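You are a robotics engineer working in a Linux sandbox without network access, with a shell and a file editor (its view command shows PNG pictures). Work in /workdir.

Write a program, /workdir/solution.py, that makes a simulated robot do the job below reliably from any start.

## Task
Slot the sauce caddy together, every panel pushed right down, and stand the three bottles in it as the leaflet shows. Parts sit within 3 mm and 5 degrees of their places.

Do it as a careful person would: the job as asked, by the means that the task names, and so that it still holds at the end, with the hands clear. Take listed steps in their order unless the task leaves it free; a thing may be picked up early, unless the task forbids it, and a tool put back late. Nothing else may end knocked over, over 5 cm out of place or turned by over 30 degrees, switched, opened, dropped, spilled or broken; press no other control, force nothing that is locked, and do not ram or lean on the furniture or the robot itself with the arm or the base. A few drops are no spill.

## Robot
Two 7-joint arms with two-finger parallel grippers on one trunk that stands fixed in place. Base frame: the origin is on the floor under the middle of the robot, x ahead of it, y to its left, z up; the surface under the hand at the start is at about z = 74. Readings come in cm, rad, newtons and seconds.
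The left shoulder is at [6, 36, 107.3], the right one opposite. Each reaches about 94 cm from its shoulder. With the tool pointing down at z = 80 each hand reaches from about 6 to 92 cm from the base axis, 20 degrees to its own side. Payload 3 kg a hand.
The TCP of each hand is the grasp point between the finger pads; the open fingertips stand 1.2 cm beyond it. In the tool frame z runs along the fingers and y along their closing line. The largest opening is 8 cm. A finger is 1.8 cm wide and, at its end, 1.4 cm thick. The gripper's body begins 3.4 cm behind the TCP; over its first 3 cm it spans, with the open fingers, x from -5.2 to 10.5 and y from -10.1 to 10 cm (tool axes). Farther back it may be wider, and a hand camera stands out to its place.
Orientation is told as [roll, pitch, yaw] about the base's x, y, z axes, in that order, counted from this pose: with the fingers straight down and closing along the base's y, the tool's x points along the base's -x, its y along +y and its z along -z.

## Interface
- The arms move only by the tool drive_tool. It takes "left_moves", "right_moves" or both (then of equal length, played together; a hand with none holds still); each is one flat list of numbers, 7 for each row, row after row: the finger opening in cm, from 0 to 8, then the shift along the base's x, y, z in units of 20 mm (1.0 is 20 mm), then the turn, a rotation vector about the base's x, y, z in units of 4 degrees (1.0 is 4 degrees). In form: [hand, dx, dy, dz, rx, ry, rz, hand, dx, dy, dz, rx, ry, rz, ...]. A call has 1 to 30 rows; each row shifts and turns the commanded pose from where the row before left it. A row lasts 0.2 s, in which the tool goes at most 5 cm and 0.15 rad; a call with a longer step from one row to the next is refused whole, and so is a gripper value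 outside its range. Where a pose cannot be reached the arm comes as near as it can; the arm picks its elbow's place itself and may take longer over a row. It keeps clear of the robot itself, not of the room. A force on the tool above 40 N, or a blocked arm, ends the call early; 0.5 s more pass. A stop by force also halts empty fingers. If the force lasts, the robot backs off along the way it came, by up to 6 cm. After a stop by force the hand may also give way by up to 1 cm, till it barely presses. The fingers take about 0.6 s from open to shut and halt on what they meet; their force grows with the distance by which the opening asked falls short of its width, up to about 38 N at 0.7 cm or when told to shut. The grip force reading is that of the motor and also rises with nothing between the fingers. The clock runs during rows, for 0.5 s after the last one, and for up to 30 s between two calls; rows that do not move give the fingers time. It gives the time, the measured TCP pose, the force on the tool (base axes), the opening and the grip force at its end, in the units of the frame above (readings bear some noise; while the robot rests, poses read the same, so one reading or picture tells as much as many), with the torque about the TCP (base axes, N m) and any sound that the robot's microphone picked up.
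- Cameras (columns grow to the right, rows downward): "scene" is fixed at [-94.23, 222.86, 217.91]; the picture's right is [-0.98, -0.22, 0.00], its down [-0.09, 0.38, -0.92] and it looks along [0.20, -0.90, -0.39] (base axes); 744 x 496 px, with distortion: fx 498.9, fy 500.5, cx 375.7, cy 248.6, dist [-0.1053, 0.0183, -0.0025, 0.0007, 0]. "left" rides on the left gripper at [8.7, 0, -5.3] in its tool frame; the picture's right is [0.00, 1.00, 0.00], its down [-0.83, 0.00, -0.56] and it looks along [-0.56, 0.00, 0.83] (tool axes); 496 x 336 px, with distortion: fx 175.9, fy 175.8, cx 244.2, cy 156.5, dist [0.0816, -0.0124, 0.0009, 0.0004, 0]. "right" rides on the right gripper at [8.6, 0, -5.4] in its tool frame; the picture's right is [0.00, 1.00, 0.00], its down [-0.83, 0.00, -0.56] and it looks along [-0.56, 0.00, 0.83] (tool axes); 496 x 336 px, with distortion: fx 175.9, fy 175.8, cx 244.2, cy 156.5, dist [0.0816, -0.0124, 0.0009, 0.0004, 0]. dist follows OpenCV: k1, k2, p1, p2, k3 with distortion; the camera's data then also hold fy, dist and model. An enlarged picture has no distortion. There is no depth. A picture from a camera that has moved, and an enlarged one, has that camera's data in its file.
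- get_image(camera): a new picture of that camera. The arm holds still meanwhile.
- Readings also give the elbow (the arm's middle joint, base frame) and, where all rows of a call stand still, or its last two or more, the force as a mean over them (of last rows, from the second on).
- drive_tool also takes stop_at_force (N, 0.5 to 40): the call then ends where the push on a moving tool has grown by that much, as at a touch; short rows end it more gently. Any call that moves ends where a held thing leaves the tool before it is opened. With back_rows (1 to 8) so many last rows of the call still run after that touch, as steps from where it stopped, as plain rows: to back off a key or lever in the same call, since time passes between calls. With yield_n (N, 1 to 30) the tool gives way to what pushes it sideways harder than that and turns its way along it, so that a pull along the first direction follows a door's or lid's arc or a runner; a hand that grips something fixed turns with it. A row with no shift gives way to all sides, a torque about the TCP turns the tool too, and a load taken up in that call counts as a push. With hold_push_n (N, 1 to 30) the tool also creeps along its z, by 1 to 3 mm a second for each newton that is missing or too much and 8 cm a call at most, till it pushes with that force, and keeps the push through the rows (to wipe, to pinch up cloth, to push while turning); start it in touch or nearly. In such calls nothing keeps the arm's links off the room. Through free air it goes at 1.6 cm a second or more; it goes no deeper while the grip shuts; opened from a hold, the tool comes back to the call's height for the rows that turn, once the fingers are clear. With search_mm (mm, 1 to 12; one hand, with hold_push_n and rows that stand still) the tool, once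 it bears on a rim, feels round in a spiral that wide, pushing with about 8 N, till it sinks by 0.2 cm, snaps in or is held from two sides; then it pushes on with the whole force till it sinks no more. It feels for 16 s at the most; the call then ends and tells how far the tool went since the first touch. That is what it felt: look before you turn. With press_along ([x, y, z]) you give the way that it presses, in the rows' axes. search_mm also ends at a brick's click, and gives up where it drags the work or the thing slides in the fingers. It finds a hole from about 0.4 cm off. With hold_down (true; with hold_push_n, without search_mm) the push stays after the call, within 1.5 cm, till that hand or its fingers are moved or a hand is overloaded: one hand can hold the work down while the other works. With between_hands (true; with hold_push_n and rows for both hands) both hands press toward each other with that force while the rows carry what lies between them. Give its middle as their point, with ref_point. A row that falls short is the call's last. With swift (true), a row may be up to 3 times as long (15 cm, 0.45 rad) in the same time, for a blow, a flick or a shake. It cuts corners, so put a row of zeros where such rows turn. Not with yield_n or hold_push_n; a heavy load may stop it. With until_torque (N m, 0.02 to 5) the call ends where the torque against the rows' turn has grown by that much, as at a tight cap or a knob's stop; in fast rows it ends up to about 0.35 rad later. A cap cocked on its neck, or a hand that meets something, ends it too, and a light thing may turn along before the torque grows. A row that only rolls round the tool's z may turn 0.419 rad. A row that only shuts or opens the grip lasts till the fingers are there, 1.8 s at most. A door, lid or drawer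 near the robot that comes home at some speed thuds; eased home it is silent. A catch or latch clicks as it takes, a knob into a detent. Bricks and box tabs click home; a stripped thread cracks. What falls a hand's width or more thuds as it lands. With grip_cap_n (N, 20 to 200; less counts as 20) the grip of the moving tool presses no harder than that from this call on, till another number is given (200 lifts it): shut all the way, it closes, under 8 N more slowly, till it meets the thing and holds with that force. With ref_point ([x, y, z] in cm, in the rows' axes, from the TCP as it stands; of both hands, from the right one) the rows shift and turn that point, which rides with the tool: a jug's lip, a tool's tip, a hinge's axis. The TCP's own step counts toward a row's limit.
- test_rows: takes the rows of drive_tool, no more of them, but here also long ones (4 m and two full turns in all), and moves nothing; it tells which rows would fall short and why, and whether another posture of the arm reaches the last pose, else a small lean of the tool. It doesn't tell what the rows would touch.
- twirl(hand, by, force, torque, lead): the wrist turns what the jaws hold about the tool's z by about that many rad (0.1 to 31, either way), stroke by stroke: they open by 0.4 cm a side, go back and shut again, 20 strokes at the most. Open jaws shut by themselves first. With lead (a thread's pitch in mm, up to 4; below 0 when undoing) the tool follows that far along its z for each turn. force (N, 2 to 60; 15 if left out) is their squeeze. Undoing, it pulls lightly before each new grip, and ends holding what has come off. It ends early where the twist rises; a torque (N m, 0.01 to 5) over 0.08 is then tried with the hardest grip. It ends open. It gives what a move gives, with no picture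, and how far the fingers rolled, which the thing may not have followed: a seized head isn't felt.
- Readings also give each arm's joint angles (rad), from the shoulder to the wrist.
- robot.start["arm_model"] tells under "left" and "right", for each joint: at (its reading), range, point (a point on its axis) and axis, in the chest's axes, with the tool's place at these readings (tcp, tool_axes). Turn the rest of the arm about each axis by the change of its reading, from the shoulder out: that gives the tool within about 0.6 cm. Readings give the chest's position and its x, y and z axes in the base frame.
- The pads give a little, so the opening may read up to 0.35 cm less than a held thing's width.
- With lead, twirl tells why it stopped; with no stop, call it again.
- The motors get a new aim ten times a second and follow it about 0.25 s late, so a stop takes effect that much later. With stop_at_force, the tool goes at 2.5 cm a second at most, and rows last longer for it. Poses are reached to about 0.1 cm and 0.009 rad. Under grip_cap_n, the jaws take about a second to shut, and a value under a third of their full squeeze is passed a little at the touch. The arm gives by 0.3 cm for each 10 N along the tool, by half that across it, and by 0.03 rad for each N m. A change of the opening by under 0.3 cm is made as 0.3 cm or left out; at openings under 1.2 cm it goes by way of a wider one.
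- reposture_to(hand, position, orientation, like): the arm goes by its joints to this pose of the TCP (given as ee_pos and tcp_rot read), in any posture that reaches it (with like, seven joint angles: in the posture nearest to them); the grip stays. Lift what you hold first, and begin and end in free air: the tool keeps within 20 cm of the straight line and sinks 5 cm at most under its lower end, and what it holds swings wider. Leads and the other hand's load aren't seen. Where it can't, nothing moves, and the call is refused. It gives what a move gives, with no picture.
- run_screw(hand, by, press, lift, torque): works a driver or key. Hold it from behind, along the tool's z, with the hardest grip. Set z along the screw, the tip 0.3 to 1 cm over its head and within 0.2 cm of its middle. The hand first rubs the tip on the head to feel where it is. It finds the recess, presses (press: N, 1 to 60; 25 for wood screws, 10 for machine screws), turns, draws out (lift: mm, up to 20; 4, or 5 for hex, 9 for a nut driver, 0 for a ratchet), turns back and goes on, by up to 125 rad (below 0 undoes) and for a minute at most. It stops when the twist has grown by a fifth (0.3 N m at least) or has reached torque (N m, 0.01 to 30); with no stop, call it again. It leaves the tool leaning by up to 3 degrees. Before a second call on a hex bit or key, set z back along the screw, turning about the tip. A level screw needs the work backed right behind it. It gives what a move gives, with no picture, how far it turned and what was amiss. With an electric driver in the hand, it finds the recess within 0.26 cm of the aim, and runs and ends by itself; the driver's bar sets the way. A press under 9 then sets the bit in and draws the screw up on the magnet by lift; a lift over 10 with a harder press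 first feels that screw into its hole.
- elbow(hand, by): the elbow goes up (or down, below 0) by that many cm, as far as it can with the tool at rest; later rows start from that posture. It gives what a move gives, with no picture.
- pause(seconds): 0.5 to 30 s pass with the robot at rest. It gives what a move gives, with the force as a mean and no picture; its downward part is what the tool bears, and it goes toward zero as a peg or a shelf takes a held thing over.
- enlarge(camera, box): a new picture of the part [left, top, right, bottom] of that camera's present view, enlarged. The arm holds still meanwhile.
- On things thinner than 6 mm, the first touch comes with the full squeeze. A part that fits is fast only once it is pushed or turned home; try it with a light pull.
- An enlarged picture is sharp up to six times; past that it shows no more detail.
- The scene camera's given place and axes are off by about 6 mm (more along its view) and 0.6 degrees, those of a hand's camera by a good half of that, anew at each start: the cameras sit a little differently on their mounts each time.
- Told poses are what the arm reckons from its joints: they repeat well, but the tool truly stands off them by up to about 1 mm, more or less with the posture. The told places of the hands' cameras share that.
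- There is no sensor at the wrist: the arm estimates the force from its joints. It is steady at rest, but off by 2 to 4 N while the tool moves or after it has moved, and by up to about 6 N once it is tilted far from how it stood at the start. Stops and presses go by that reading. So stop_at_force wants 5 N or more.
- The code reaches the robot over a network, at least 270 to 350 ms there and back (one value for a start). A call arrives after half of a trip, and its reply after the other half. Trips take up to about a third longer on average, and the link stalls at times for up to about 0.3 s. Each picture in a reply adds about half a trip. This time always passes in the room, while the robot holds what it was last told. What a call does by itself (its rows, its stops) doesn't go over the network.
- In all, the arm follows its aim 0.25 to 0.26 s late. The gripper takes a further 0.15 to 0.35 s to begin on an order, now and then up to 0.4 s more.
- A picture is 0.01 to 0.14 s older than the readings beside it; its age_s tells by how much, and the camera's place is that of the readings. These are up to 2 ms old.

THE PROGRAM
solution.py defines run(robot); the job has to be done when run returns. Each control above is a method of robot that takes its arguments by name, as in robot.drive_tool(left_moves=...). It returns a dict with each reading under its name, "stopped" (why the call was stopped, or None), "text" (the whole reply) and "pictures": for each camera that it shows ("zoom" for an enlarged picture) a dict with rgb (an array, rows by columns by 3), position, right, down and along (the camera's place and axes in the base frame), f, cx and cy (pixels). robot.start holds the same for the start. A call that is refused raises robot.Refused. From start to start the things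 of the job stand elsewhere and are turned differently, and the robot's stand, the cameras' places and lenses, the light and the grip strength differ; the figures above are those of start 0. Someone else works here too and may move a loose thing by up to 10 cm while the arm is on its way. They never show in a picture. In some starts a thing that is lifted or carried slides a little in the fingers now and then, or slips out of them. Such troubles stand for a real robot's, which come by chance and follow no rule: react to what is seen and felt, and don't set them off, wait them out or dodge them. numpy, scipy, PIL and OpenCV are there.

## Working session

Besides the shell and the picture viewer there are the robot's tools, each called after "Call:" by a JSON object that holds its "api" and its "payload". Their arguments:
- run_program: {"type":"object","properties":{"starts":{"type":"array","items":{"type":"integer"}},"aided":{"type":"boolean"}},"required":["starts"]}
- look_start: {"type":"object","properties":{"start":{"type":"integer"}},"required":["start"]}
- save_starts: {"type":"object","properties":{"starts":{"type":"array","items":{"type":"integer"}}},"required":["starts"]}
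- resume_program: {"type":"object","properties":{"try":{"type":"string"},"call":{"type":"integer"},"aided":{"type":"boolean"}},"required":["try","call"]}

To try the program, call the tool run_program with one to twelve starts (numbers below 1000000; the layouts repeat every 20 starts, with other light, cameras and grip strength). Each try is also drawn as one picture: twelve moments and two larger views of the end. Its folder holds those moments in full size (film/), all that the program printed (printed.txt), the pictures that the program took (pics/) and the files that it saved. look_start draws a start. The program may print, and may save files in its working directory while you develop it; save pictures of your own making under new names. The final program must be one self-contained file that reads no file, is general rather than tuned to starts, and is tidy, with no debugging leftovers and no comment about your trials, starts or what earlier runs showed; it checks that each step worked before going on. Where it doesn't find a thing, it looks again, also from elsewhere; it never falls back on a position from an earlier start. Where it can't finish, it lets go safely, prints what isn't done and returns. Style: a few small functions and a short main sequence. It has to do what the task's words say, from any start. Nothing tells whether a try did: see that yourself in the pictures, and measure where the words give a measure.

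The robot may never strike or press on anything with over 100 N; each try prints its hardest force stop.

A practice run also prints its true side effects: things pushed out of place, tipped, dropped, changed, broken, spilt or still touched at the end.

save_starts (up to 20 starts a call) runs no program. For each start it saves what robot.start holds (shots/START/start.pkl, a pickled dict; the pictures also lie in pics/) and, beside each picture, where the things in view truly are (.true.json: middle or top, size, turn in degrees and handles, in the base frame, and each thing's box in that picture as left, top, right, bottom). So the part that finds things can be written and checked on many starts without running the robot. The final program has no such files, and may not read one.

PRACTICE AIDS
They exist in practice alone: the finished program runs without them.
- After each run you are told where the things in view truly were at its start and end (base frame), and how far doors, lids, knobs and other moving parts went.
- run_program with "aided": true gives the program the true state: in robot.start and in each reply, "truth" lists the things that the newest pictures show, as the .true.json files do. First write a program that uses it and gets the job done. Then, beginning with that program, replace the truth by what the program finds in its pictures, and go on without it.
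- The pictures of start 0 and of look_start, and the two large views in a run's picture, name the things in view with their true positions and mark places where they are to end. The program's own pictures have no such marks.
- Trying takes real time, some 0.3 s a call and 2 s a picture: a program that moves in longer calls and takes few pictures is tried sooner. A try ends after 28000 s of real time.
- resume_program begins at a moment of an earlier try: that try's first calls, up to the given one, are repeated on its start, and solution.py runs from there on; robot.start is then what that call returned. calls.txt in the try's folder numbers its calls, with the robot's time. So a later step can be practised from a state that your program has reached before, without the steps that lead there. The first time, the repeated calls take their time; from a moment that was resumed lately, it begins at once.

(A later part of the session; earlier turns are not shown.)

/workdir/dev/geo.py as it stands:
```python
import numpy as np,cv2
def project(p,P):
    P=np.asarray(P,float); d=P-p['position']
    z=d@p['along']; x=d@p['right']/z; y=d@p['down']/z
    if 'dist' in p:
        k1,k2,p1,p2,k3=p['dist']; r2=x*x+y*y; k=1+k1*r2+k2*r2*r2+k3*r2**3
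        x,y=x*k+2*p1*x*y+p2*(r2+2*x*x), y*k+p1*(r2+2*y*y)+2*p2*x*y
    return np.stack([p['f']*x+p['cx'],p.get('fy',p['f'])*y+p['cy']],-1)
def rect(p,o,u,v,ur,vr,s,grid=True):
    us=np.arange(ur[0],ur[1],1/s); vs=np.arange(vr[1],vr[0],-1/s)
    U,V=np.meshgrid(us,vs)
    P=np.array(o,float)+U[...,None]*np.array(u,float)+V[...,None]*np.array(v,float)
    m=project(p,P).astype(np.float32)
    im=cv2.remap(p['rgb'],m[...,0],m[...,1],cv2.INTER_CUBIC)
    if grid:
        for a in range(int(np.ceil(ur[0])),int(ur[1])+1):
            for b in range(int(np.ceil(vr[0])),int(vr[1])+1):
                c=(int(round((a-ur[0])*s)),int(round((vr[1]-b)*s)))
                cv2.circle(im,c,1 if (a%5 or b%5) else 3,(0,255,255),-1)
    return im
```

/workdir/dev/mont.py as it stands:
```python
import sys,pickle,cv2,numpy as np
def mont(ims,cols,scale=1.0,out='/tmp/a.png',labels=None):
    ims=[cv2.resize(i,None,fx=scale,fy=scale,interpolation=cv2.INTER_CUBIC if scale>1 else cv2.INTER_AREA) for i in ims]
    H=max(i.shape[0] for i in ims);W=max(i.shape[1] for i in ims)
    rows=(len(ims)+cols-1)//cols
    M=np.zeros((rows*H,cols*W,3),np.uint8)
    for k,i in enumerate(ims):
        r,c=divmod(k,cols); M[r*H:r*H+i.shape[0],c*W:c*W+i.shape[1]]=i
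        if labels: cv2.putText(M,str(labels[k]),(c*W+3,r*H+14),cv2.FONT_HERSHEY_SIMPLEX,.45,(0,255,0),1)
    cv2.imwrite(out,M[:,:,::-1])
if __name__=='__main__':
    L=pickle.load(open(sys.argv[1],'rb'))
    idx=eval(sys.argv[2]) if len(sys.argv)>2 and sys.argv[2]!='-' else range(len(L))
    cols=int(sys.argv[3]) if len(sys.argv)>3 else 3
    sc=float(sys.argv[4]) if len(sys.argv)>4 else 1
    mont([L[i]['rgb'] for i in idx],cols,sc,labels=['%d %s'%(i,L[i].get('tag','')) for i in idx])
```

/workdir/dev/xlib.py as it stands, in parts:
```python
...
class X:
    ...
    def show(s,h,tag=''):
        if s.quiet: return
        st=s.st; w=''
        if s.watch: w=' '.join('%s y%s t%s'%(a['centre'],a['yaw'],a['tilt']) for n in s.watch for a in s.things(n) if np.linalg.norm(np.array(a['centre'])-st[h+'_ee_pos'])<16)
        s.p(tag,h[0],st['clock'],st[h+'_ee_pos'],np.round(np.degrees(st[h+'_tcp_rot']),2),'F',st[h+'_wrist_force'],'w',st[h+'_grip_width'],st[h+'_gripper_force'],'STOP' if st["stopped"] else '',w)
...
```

View /tmp/a.png

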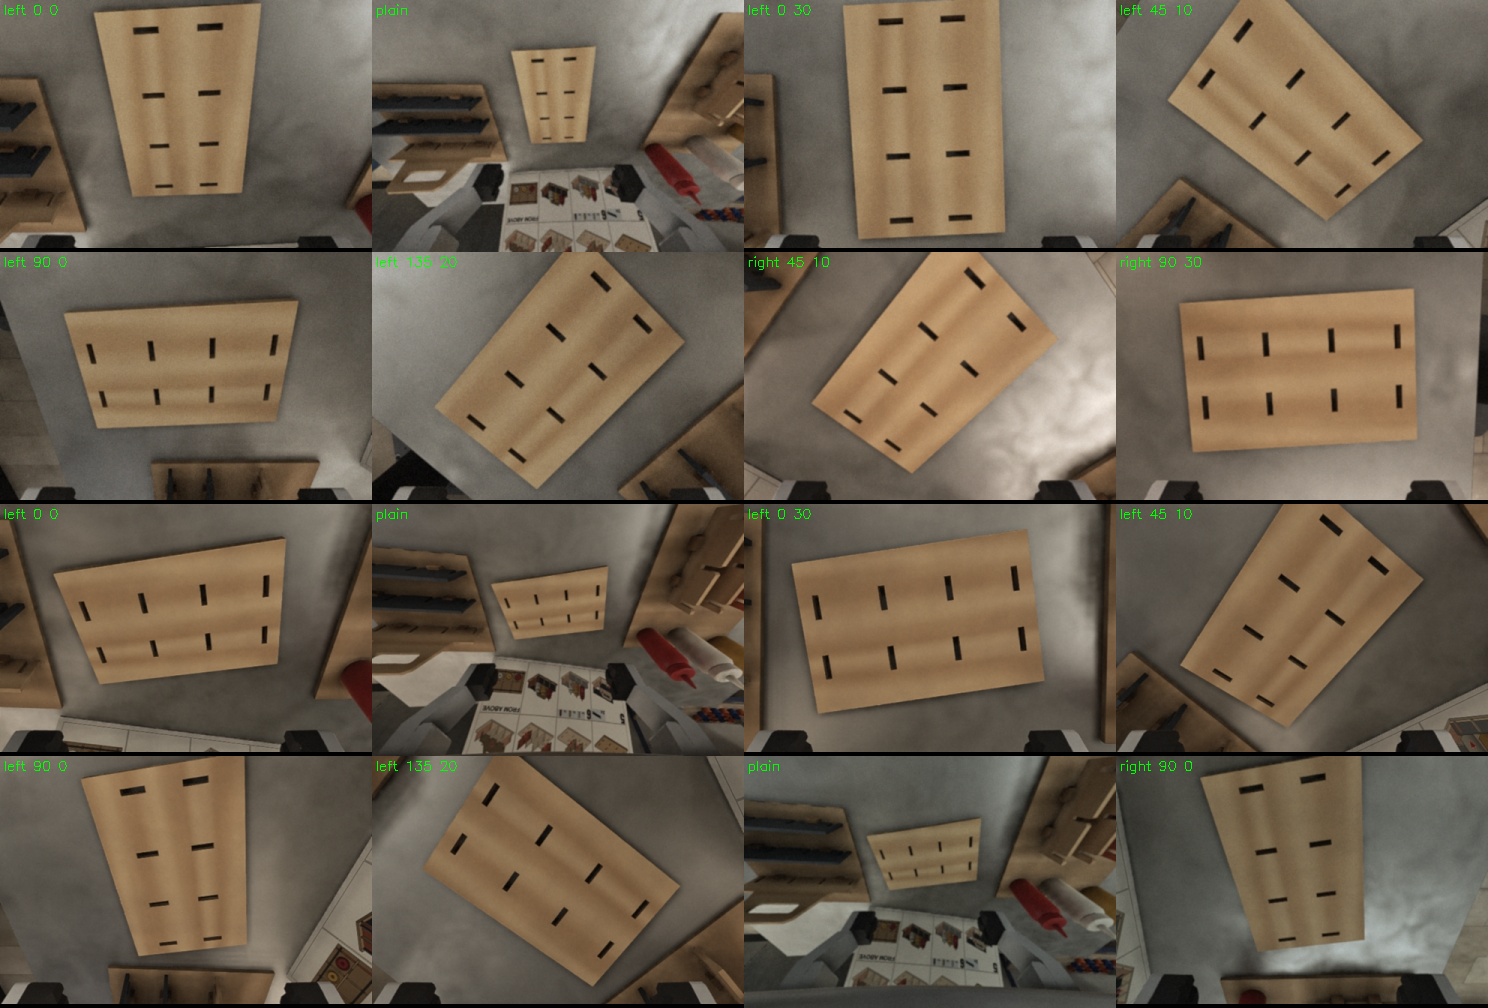

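```bash
cd /workdir/dev; cat > cal1.py <<'E'
import pickle,sys,numpy as np,cv2
from geo import *
from scipy.spatial.transform import Rotation as Rot
from scipy.optimize import least_squares
SL=np.array([[x,y] for x in(-10.2,-3.4,3.4,10.2) for y in(-3.1,3.1)])
def slots(p,c,s=20):
    xs=np.arange(-18,18,1/s); X,Y=np.meshgrid(xs+c[0],xs+c[1]); P=np.dstack([X,Y,X*0+75.4])
    m=project(p,P).astype(np.float32)
    g=cv2.remap(p['rgb'][...,:2].mean(2).astype(np.float32),m[...,0],m[...,1],cv2.INTER_LINEAR,borderValue=0)
    g=cv2.GaussianBlur(g,(0,0),1)
    bg=cv2.morphologyEx(g,cv2.MORPH_CLOSE,np.ones((31,31)))
    d=1-g/(bg+1)
    n,l,st,ce=cv2.connectedComponentsWithStats((d>.33).astype(np.uint8))
    out=[]
    for i in range(1,n):
        if 1<st[i,4]/s/s<2.8:
            near=cv2.dilate((l==i).astype(np.uint8),np.ones((7,7)))>0
            w=np.clip(d[near]-.15,0,.35); out.append((P[near]*w[:,None]).sum(0)/w.sum())
    return np.array(out)
def load(f):
    L=pickle.load(open(f,'rb')); t=L[0]['truth']; t=t['things'] if isinstance(t,dict) else t
    F=[a for a in t if a['name']=='caddy floor'][0]; c=np.array(F['centre']); a=np.radians(F['yaw'])
    W=SL@np.array([[np.cos(a),np.sin(a)],[-np.sin(a),np.cos(a)]])+c[:2]
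    for p in L:
        S=slots(p,c); D=np.linalg.norm(W[:,None]-S[None,:,:2],axis=2); ok=D.min(1)<1.2
        p['M']=SL[ok]; p['uv']=project(p,S[D.argmin(1)[ok]])
    return L,c,a
NOM=Rot.from_euler('xyz',[145.8,0,90],degrees=True).as_matrix()
def cam(p,q,mode):
    C=np.stack([p['right'],p['down'],p['along']],1); o=p['position']
    h=p['hand']; R=Rot.from_euler('xyz',p['st'][h+'_tcp_rot']).as_matrix()
    C2=R@NOM; o2=p['st'][h+'_ee_pos']+R@[-8.65,0,5.35]
    if mode=='ee': C,o=C2,o2
    if mode=='avg': C,o=(C+C2)/2,(o+o2)/2
    o=o+C@(NOM.T@q[:3]); C=C@NOM.T@Rot.from_rotvec(q[3:6]).as_matrix()@NOM
    return dict(p,position=o,right=C[:,0],down=C[:,1],along=C[:,2])
def res(q,V,mode):
    r=[]
    for p in V:
        a=q[9]; W=np.c_[p['M']@np.array([[np.cos(a),np.sin(a)],[-np.sin(a),np.cos(a)]])+q[6:8],np.full(len(p['M']),q[8])]
        r.append((project(cam(p,q,mode),W)-p['uv'])/p['f']*30)
    return r
if __name__=='__main__':
  np.set_printoptions(precision=3,suppress=True,linewidth=200)
  for f in sys.argv[1:]:
    L,c,a=load(f)
    for h in('left','right'):
        V=[p for p in L if p['hand']==h and p['tag']!='plain']
        for mode in('cam','ee','avg'):
            s=least_squares(lambda q:np.concatenate(res(q,V,mode)).ravel(),np.r_[np.zeros(6),c[:2],75.4,a]); q=s.x
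            print(h,mode,q[:3],np.degrees(q[3:6]),q[6:9],round(np.degrees(q[9]),2),'rms',np.sqrt(np.mean(s.fun**2)).round(3))
            if mode=='cam':
                r=res(q,V,mode); print('   mean',np.array([x.mean(0) for x in r]).T.round(2).tolist(),'scatter',np.mean([x.std(0) for x in r]).round(3))
                print('   plain',[x.mean(0) for x in res(q,[p for p in L if p['hand']==h and p['tag']=='plain'],mode)])
E
python3 cal1.py ../runs/011_start5/log.pkl ../runs/011_start8/log.pkl
```

```text
left cam [ 0.097 -0.163 -0.52 ] [-0.063  0.175 -0.007] [58.577 -1.229 75.355] -177.1 rms 0.016
   mean [[0.0, -0.02, 0.0, -0.01, -0.01, 0.02, -0.01, 0.01, 0.01, 0.02, -0.01], [-0.01, -0.0, 0.03, -0.01, 0.01, -0.02, 0.02, 0.0, -0.0, -0.02, 0.01]] scatter 0.008
   plain [array([0.019, 0.028]), array([0.005, 0.051]), array([0.042, 0.039])]
left ee [ 0.126 -0.365 -0.525] [-0.254  0.231  1.134] [58.453 -1.3   75.334] -175.96 rms 0.02
left avg [ 0.111 -0.264 -0.523] [-0.158  0.202  0.561] [58.515 -1.264 75.344] -176.53 rms 0.012
right cam [-0.147 -0.259 -0.112] [-0.082 -0.096 -0.168] [58.374 -1.239 75.321] -176.78 rms 0.014
   mean [[0.0, 0.01, -0.01, -0.02, 0.02, -0.02, 0.0, -0.0, -0.0, 0.03, -0.01], [0.01, -0.01, -0.01, -0.0, -0.01, -0.01, 0.01, 0.0, 0.01, -0.0, 0.01]] scatter 0.008
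   plain [array([0.023, 0.051]), array([0.041, 0.048]), array([0.032, 0.042])]
right ee [-0.149 -0.14  -0.036] [-0.145 -0.047 -0.523] [58.381 -1.256 75.368] -177.08 rms 0.017
right avg [-0.148 -0.199 -0.074] [-0.112 -0.072 -0.35 ] [58.378 -1.248 75.345] -176.94 rms 0.012
left cam [ 0.42   0.269 -0.332] [ 0.199  0.412 -0.145] [57.701  2.656 75.289] -81.9 rms 0.013
   mean [[0.01, 0.01, -0.0, -0.02, 0.01, 0.0, -0.01, -0.01, 0.01, -0.0, 0.01], [-0.01, 0.01, 0.0, 0.02, -0.0, 0.02, -0.01, -0.0, -0.01, -0.0, -0.02]] scatter 0.007
   plain [array([0.046, 0.041]), array([0.041, 0.059]), array([0.028, 0.044])]
left ee [ 0.451  0.269 -0.254] [ 0.328  0.514 -0.391] [57.733  2.614 75.341] -82.13 rms 0.026
left avg [ 0.435  0.269 -0.293] [ 0.263  0.462 -0.268] [57.717  2.635 75.315] -82.01 rms 0.017
right cam [-0.002  0.042  0.286] [-0.119 -0.163 -0.244] [57.817  2.723 75.386] -81.52 rms 0.013
   mean [[-0.0, -0.01, -0.0, -0.01, 0.01, 0.01, -0.01, 0.0, 0.0, 0.01, 0.0], [0.02, 0.01, -0.01, 0.01, -0.01, -0.01, 0.02, -0.01, 0.0, -0.01, -0.01]] scatter 0.007
   plain [array([0.037, 0.067]), array([0.016, 0.06 ]), array([0.045, 0.027])]
right ee [0.035 0.096 0.285] [-0.292 -0.097 -0.157] [57.77   2.76  75.349] -81.29 rms 0.014
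right avg [0.016 0.069 0.286] [-0.205 -0.13  -0.201] [57.794  2.741 75.367] -81.4 rms 0.012
```

```bash
mkdir -p /workdir/src; cd /workdir/src; cat > a_geometry.py <<'E'
"""Slot the sauce caddy together and stand the three bottles in it.

Lengths are in cm, angles in degrees, poses are 4 x 4 matrices. A hand's frame has its origin at
the TCP, z pointing back into the wrist, y along the closing line and the camera on its -x side.
A panel's frame has x along it and z up from the edge it stands on; a bottle's z is its axis.
"""
import itertools

import cv2
import numpy as np
from numpy.linalg import inv, norm
from scipy.optimize import least_squares
from scipy.spatial.transform import Rotation


# ---------------------------------------------------------------- poses and shapes

def pose(x=0.0, y=0.0, z=0.0, yaw=0.0, pitch=0.0, roll=0.0):
    return poses(np.array([[x, y, z, yaw, pitch, roll]], float))[0]


def poses(rows):
    """One pose for each row of x, y, z, yaw, pitch, roll."""
    out = np.tile(np.eye(4), (len(rows), 1, 1))
    out[:, :3, :3] = Rotation.from_euler("ZYX", rows[:, 3:], degrees=True).as_matrix()
    out[:, :3, 3] = rows[:, :3]
    return out


def apply(T, points):
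    return np.asarray(points) @ np.swapaxes(T[..., :3, :3], -1, -2) + T[..., None, :3, 3]


def heading(T):
    return np.degrees(np.arctan2(T[1, 0], T[0, 0]))


def raised(T, by):
    return pose(z=by) @ T


def along(outline, spacing):
    """Points spread over the sides of a closed outline, and the sides' directions there."""
    points, directions = [], []
    for a, b in zip(outline, np.roll(outline, -1, axis=0)):
        n = max(1, int(norm(b - a) / spacing))
        points += [a + (b - a) * (i + 0.5) / n for i in range(n)]
        directions += [(b - a) / norm(b - a)] * n
    return np.array(points), np.array(directions)


class Plate:
    """A flat outline with a thickness. axes names the outline's two axes, then the third."""

    CELL, BORDER = 0.05, 3.0

    def __init__(self, outline, thickness, axes=(0, 2, 1), holes=()):
        self.loops = [np.array(loop, float) for loop in (outline, *holes)]
        self.half, self.axes = thickness / 2, list(axes)
        self.low = self.loops[0].min(0) - self.BORDER
        self.high = self.loops[0].max(0) + self.BORDER
        inside = np.zeros(((self.high - self.low)[::-1] / self.CELL).astype(int) + 2, np.uint8)
        cv2.fillPoly(inside, [np.rint((p - self.low) / self.CELL).astype(int) for p in self.loops], 1)
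        out, into = (cv2.distanceTransform(m, cv2.DIST_L2, 5) for m in (1 - inside, inside))
        self.field = (out - np.maximum(into - 1, 0)) * self.CELL

    def solid(self, flat, third):
        """Coordinates in the outline's plane and across it, as points of the part's frame."""
        return np.c_[flat, np.broadcast_to(third, len(flat))][:, np.argsort(self.axes)]

    def flat_distance(self, flat):
        near = np.clip(flat, self.low, self.high)
        i = np.rint((near - self.low) / self.CELL).astype(int)
        return self.field[i[..., 1], i[..., 0]] + norm(flat - near, axis=-1)

    def distance(self, points):
        """Signed distance from the surface, below zero inside."""
        a = self.flat_distance(points[..., self.axes[:2]])
        b = np.abs(points[..., self.axes[2]]) - self.half
        return np.where((a > 0) & (b > 0), np.hypot(a, b), np.maximum(a, b))

    def edges(self, eye):
        """Points on the part's edges, and the edges' directions there."""
        points, directions = [], []
        for loop in self.loops:
            flat, direction = along(loop, 0.6)
            for side in (-1, 1):
                points += [self.solid(flat, side * self.half), self.solid(loop, side * self.half / 3)]
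                directions += [self.solid(direction, 0), self.solid(0 * loop, 1)]
        return np.vstack(points), np.vstack(directions)

    def filling(self, spacing):
        """A grid of points through the whole part."""
        low, high = self.low + self.BORDER, self.high - self.BORDER
        flat = np.array(list(itertools.product(*map(np.arange, low, high, [spacing] * 2))))
        flat = np.vstack([flat[self.flat_distance(flat) < 0], self.loops[0], along(self.loops[0], spacing)[0]])
        layers = np.linspace(-self.half, self.half, int(2 * self.half / spacing) + 2)
        return np.vstack([self.solid(flat, layer) for layer in layers])


class Round(Plate):
    """An outline that is mirrored about z, turned about that axis."""

    def __init__(self, outline, rims):
        super().__init__(outline, 0)
        self.rims = rims

    def distance(self, points):
        return self.flat_distance(np.stack([norm(points[..., :2], axis=-1), points[..., 2]], -1))

    def edges(self, eye):
        flat, direction = along(self.loops[0], 0.5)
        flat, direction = (a[np.abs(direction[:, 1]) > 0.9] for a in (flat, direction))
        r, slope = np.abs(flat[:, 0]), direction[:, 0] / direction[:, 1] * np.sign(flat[:, 0])
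        cosine = np.clip((r + slope * (eye[2] - flat[:, 1])) / max(norm(eye[:2]), 0.01), -1, 1)
        turn = np.arctan2(eye[1], eye[0]) + np.sign(flat[:, 0]) * np.arccos(cosine)
        spoke = np.c_[np.cos(turn), np.sin(turn)]
        points = [np.c_[spoke * r[:, None], flat[:, 1]]]
        directions = [np.c_[spoke * slope[:, None], np.ones(len(r))]]
        turn = np.radians(np.arange(0, 360, 12))
        for radius, height in self.rims:
            points.append(np.c_[radius * np.cos(turn), radius * np.sin(turn), height + 0 * turn])
            directions.append(np.c_[-np.sin(turn), np.cos(turn), 0 * turn])
        return np.vstack(points), np.vstack(directions)


def rectangle(u0, u1, v0, v1):
    return [(u0, v0), (u1, v0), (u1, v1), (u0, v1)]


def mirrored(half):
    return half + [(-u, v) for u, v in reversed(half) if u]


def slot(u, mouth):
    """The corners of a bevelled slot that runs from the edge at height mouth to half height."""
    bevel = mouth + 0.3 * np.sign(PANEL_HEIGHT / 2 - mouth)
    side = [(0.64, mouth), (0.34, bevel), (0.34, PANEL_HEIGHT / 2)]
    return [(u - du, v) for du, v in side] + [(u + du, v) for du, v in reversed(side)]


# ---------------------------------------------------------------- the kit and the hands

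PANEL_HEIGHT, TAB, FLOOR_THICKNESS, BOARD_THICKNESS = 5.6, 1.1, 1.4, 0.9
CAP_GRIP = 12.1
MORTISES = np.array([(x, y) for x in (-10.2, -3.4, 3.4, 10.2) for y in (-3.1, 3.1)])

FLOOR = Plate(rectangle(-12, 12, -7.8, 7.8), FLOOR_THICKNESS, (0, 1, 2),
              [rectangle(x - 0.34, x + 0.34, y - 1.24, y + 1.24) for x, y in MORTISES])
CROSS = Plate(mirrored([(1.9, 0), (1.9, -0.85), (2.15, -TAB), (4.05, -TAB), (4.3, -0.85), (4.3, 0),
                        (7.5, 0), (7.5, 5.6), *slot(6.2, 5.6)[::-1], *slot(0, 5.6)[:2:-1]]), 0.6)
LONG_FOOT = [*slot(3.4, 0), *slot(10.2, 0), (11.6, 0), (11.6, 5.6)]
RAIL = Plate(mirrored(LONG_FOOT), 0.6)
HANDLE = Plate(mirrored(LONG_FOOT + [(7.5, 5.6), (5.0, 12.6), (4.2, 13.2)]), 0.6,
               holes=[mirrored([(3.2, 8.8), (3.75, 9.35), (3.75, 10.6), (3.2, 11.15)])])
BOTTLE = Round(mirrored([(2.1, 0), (2.4, 0.4), (2.4, 10.1), (1.95, 10.8), (1.95, 12.2), (0.5, 12.2),
                         (0.15, 14.5)]), rims=[(2.35, 0.3), (1.95, 10.9), (1.95, 12.2)])

FINGER = Plate([(0, -1.2), (1.0, -1.2), (1.5, -0.5), (1.6, 0.8), (2.7, 2.4), (2.7, 3.6), (1.0, 3.6),
                (0.9, 1.6), (0, 1.0)], 2.0, (1, 2, 0))
PALM = [Plate(mirrored([(1.7, 3.4), (2.4, 5.0), (2.8, 7.0), (2.8, 10.5)]), 20.4),
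        Plate(rectangle(2.8, 5.2, 3.7, 8.1), 3.2),
        Plate(rectangle(-5.5, 5.5, 10.5, 26), 11)]
CAMERA = Plate([(-9.2, 4.4), (-7.2, 5.8), (-2.8, 8.4), (-2.8, 9.6), (-9.2, 8.3), (-11.2, 6.8)], 3.2)


def fingers(hand, opening):
    """The two fingers of a hand at this pose, as pairs of shape and pose."""
    return [(FINGER, hand @ pose(yaw=turn) @ pose(y=opening / 2)) for turn in (0, 180)]


def distance(solids, points):
    """Distance of the points from the nearest of the solids (pairs of shape and pose)."""
    return np.min([shape.distance(apply(inv(T), points)) for shape, T in solids], axis=0)

E
cat > b_view.py <<'E'

# ---------------------------------------------------------------- pictures and fitting

class View:
    """One picture of a hand's camera."""

    def __init__(self, picture, arm):
        self.arm, self.opening = arm, arm.width
        self.told = np.eye(4)
        self.told[:3] = np.column_stack([picture[k] for k in ("right", "down", "along", "position")])
        self.mount = inv(arm.measured) @ self.told
        self.focal = np.array([picture["f"], picture.get("fy", picture["f"])])
        self.centre = np.array([picture["cx"], picture["cy"]]) - 0.5
        self.dist = picture.get("dist", np.zeros(5))
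        self.log = np.log(cv2.GaussianBlur(picture["rgb"].astype(np.float32), (0, 0), 0.8) + 15)

    @property
    def camera(self):
        return self.told @ self.arm.camera_error

    @property
    def hand(self):
        return self.told @ inv(self.arm.mount)

    def project(self, points, camera=None):
        """Pixel positions; those of points far outside the view are set to lie off the picture."""
        local = apply(inv(self.camera if camera is None else camera), points)
        depth = np.maximum(local[..., 2], 0.01)
        x, y = np.clip(local[..., 0] / depth, -2, 2), np.clip(local[..., 1] / depth, -1.4, 1.4)
        k1, k2, p1, p2, k3 = self.dist
        r2 = x * x + y * y
        gain = 1 + r2 * (k1 + r2 * (k2 + r2 * k3)) + 2 * (p1 * y + p2 * x)
        return np.stack([x * gain + p2 * r2, y * gain + p1 * r2], -1) * self.focal + self.centre

    def within(self, pixels):
        return np.all((pixels > 3) & (pixels < np.array(self.log.shape[1::-1]) - 4), axis=-1)

    def sample(self, pixels, image=None):
        """The picture's values at a two-dimensional array of pixel positions."""
        return cv2.remap(self.log if image is None else image, pixels.astype(np.float32), None,
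                         cv2.INTER_LINEAR, borderMode=cv2.BORDER_REPLICATE)

    def sees(self, points, solids):
        """Which points lie in the picture and are hidden by neither the solids nor the hand."""
        rays = self.camera[:3, 3] - points
        length = norm(rays, axis=1, keepdims=True)
        steps = np.minimum(np.r_[0.12, 0.25:20:0.35], length - 1) / length
        path = points[:, None] + rays[:, None] * steps[..., None]
        clear = distance(solids, path).min(1) > -0.02 if solids else True
        hand = fingers(self.hand, self.opening) + [(PALM[0], self.hand)]
        path = self.camera[:3, 3] - rays[:, None] * (np.minimum(np.arange(5, 13, 0.4), length - 0.2) / length)[..., None]
        return self.within(self.project(points)) & clear & (distance(hand, path).min(1) > 0.05)


class Outline:
    """The edges that a view should show of a shape at a pose, and those found across them."""

    def __init__(self, view, shape, T, solids, reach):
        points, directions = shape.edges(apply(inv(T), view.camera[:3, 3])[0])
        points, directions = apply(T, points), directions @ T[:3, :3].T
        seen = view.sees(points, solids + [(shape, T)])
        self.view, self.points, self.reach = view, points[seen], reach
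        self.pixels = view.project(self.points)
        tangent = view.project(self.points + 0.01 * directions[seen]) - self.pixels
        tangent /= norm(tangent, axis=1, keepdims=True) + 1e-9
        self.normals = tangent[:, ::-1] * [1, -1]
        self.strength = np.zeros((0, 2 * reach + 1))
        if seen.any():
            across = self.pixels[:, None] + self.normals[:, None] * np.arange(-reach - 1, reach + 2)[:, None]
            strip = np.mean([view.sample(across + t * tangent[:, None]) for t in (-1.5, 0, 1.5)], axis=0)
            self.strength = norm(strip[:, 2:] - strip[:, :-2], axis=2)

    def shifts(self, motions):
        """How many pixels each edge point goes across its edge under each rigid motion."""
        return ((self.view.project(apply(motions, self.points)) - self.pixels) * self.normals).sum(-1)

    def peaks(self):
        """For each step across the edges, a weight from 0 to 1 for a picture edge being there."""
        s = np.pad(self.strength, ((0, 0), (1, 1)), mode="edge")
        crest = (self.strength > s[:, :-2]) & (self.strength > s[:, 2:])
        return crest * self.strength ** 2 / (self.strength ** 2 + EDGE_CONTRAST ** 2)

    def support(self, motions, blur):
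        """How well the picture's edges bear out each motion."""
        steps = np.arange(-self.reach, self.reach + 1)
        near = np.exp(-0.5 * ((steps[:, None] - steps) / blur) ** 2)
        spread = (self.peaks()[:, None] * near).max(2)
        index = np.clip(np.rint(self.shifts(motions)).astype(int) + self.reach, 0, 2 * self.reach)
        spread[:, [0, -1]] = 0
        return spread[np.arange(len(spread)), index].sum(1)

    def offsets(self):
        """Offset in pixels of the likeliest picture edge at each point, and its weight."""
        steps = np.arange(-self.reach, self.reach + 1)
        weights = self.peaks() * np.exp(-0.5 * (steps / 2.0) ** 2)
        rows, best = np.arange(len(weights)), np.clip(weights.argmax(1), 1, 2 * self.reach - 1)
        a, b, c = (self.strength[rows, best + i] for i in (-1, 0, 1))
        return steps[best] + np.clip((c - a) / (2 * np.maximum(2 * b - a - c, 1e-6)), -1, 1), weights[rows, best]


EDGE_CONTRAST = 0.06


def fit(views, shape, T, spread, solids=(), frame=None):
    """Move a shape from T, by up to spread in the axes of frame, till its edges match the views.

    Returns the pose and the share of the expected edges that the pictures show.
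    """
    frame = T if frame is None else frame
    spread, solids = np.array(spread, float), list(solids)
    rng = np.random.default_rng(0)
    for scale, reach, blur in ((1.0, 40, 2.5), (0.3, 14, 1.3)):
        outlines = [Outline(view, shape, T, solids, reach) for view in views]
        motions = frame @ poses(rng.uniform(-scale, scale, (2500, 6)) * spread * rng.uniform(0.2, 1, (2500, 1)) ** 0.5) @ inv(frame)
        best = motions[np.argmax(sum(o.support(motions, blur) for o in outlines))]
        T, frame = best @ T, best @ frame
    for _ in range(4):
        outlines = [Outline(view, shape, T, solids, 4) for view in views]
        offsets, weights = np.hstack([o.offsets() for o in outlines])
        if len(offsets) < 12:
            return T, 0.0
        probes = frame @ poses(np.diag(spread) * 0.01) @ inv(frame)
        slopes = np.hstack([o.shifts(probes) for o in outlines]).T * 100
        step = least_squares(lambda q: np.r_[weights * (slopes @ q - offsets), 2 * q], np.zeros(6),
                             loss="cauchy", f_scale=0.5).x
        motion = frame @ pose(*step * spread) @ inv(frame)
        T, frame = motion @ T, motion @ frame
    return T, float(np.mean(weights * (np.abs(slopes @ step - offsets) < 1.2)))

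E
cd ../dev; cat > t1.py <<'E'
import pickle,sys,time
exec(open('../src/a_geometry.py').read()+open('../src/b_view.py').read())
from mont import mont
np.set_printoptions(precision=2,suppress=True,linewidth=200)
class FA:
    def __init__(s,p):
        h=p['hand']; st=p['st']; s.width=st[h+'_grip_width']; s.measured=pose(*st[h+'_ee_pos'],*np.degrees(st[h+'_tcp_rot'])[::-1])
        s.camera_error=np.eye(4); s.mount=pose(-8.65,0,5.35,90,0,145.8)
def six(T): return np.r_[T[:3,3],Rotation.from_matrix(T[:3,:3]).as_euler('ZYX',degrees=True)]
def draw(v,rgb,shape,T,solids=(),z=2):
    im=cv2.resize(rgb,None,fx=z,fy=z,interpolation=cv2.INTER_CUBIC)
    o=Outline(v,shape,T,list(solids),4); off,w=o.offsets()
    for p,a,b in zip(o.pixels,off,w):
        cv2.circle(im,tuple(np.rint((p+.5)*z-.5).astype(int)),1,(0,255,0) if b>.4 and abs(a)<1.2 else (255,0,255),-1)
    return im
if __name__=='__main__':
  A=pickle.load(open('../runs/004_start3/log.pkl','rb'));B=pickle.load(open('../runs/005_start3/log.pkl','rb'));C=pickle.load(open('../runs/010_start3/log.pkl','rb'))
  ims=[]
  for p,shape,T,sp,hand in((A[4],CROSS,pose(51.6,20.3,76,2),(1,1,.2,4,0,0),0),(A[11],CROSS,pose(0,0,-4.3),(1,.15,1,.7,8,0),1),(A[0],FLOOR,pose(66,-1.5,74.7,-88),(1,1,.2,4,0,0),0),
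      (B[2],HANDLE,pose(0,0,-12.6),(1,.15,1,.7,8,0),1),(A[4],BOTTLE,pose(68.2,19.6,74.9),(1,1,.5,0,0,0),0),(C[0],BOTTLE,pose(65.2,41.5,76.4,90,90),(.3,1,1,0,0,5),0)):
    v=View(p,FA(p)); t=time.time()
    if hand: T=v.hand@T
    T,q=fit([v],shape,T,sp,frame=v.hand if hand else None)
    print(six(inv(v.hand)@T if hand else T),q,time.time()-t)
    ims.append(draw(v,p['rgb'],shape,T)[:,250:750])
  mont(ims,3)
E
python3 t1.py
```

```text
[51.32 19.48 76.28 -0.45  0.    0.  ] 0.7775938186094153 0.12623000144958496
[ 0.6   0.22 -5.06 -0.03 -0.7   0.  ] 0.5648253146883313 0.06829667091369629
[ 65.72  -1.87  74.42 -89.84   0.     0.  ] 0.8912163382901286 0.16649127006530762
[  0.22   0.16 -12.82   0.18  -0.13  -0.  ] 0.7367834987169322 0.05603599548339844
[69.56 18.71 74.02  0.    0.    0.  ] 0.8561862261367374 0.059285879135131836
[65.95 40.56 76.15 92.42 90.    0.  ] 0.9028987596420565 0.05576586723327637<sys>:0: UserWarning: Gimbal lock detected. Setting third angle to zero since it is not possible to uniquely determine all angles.
```

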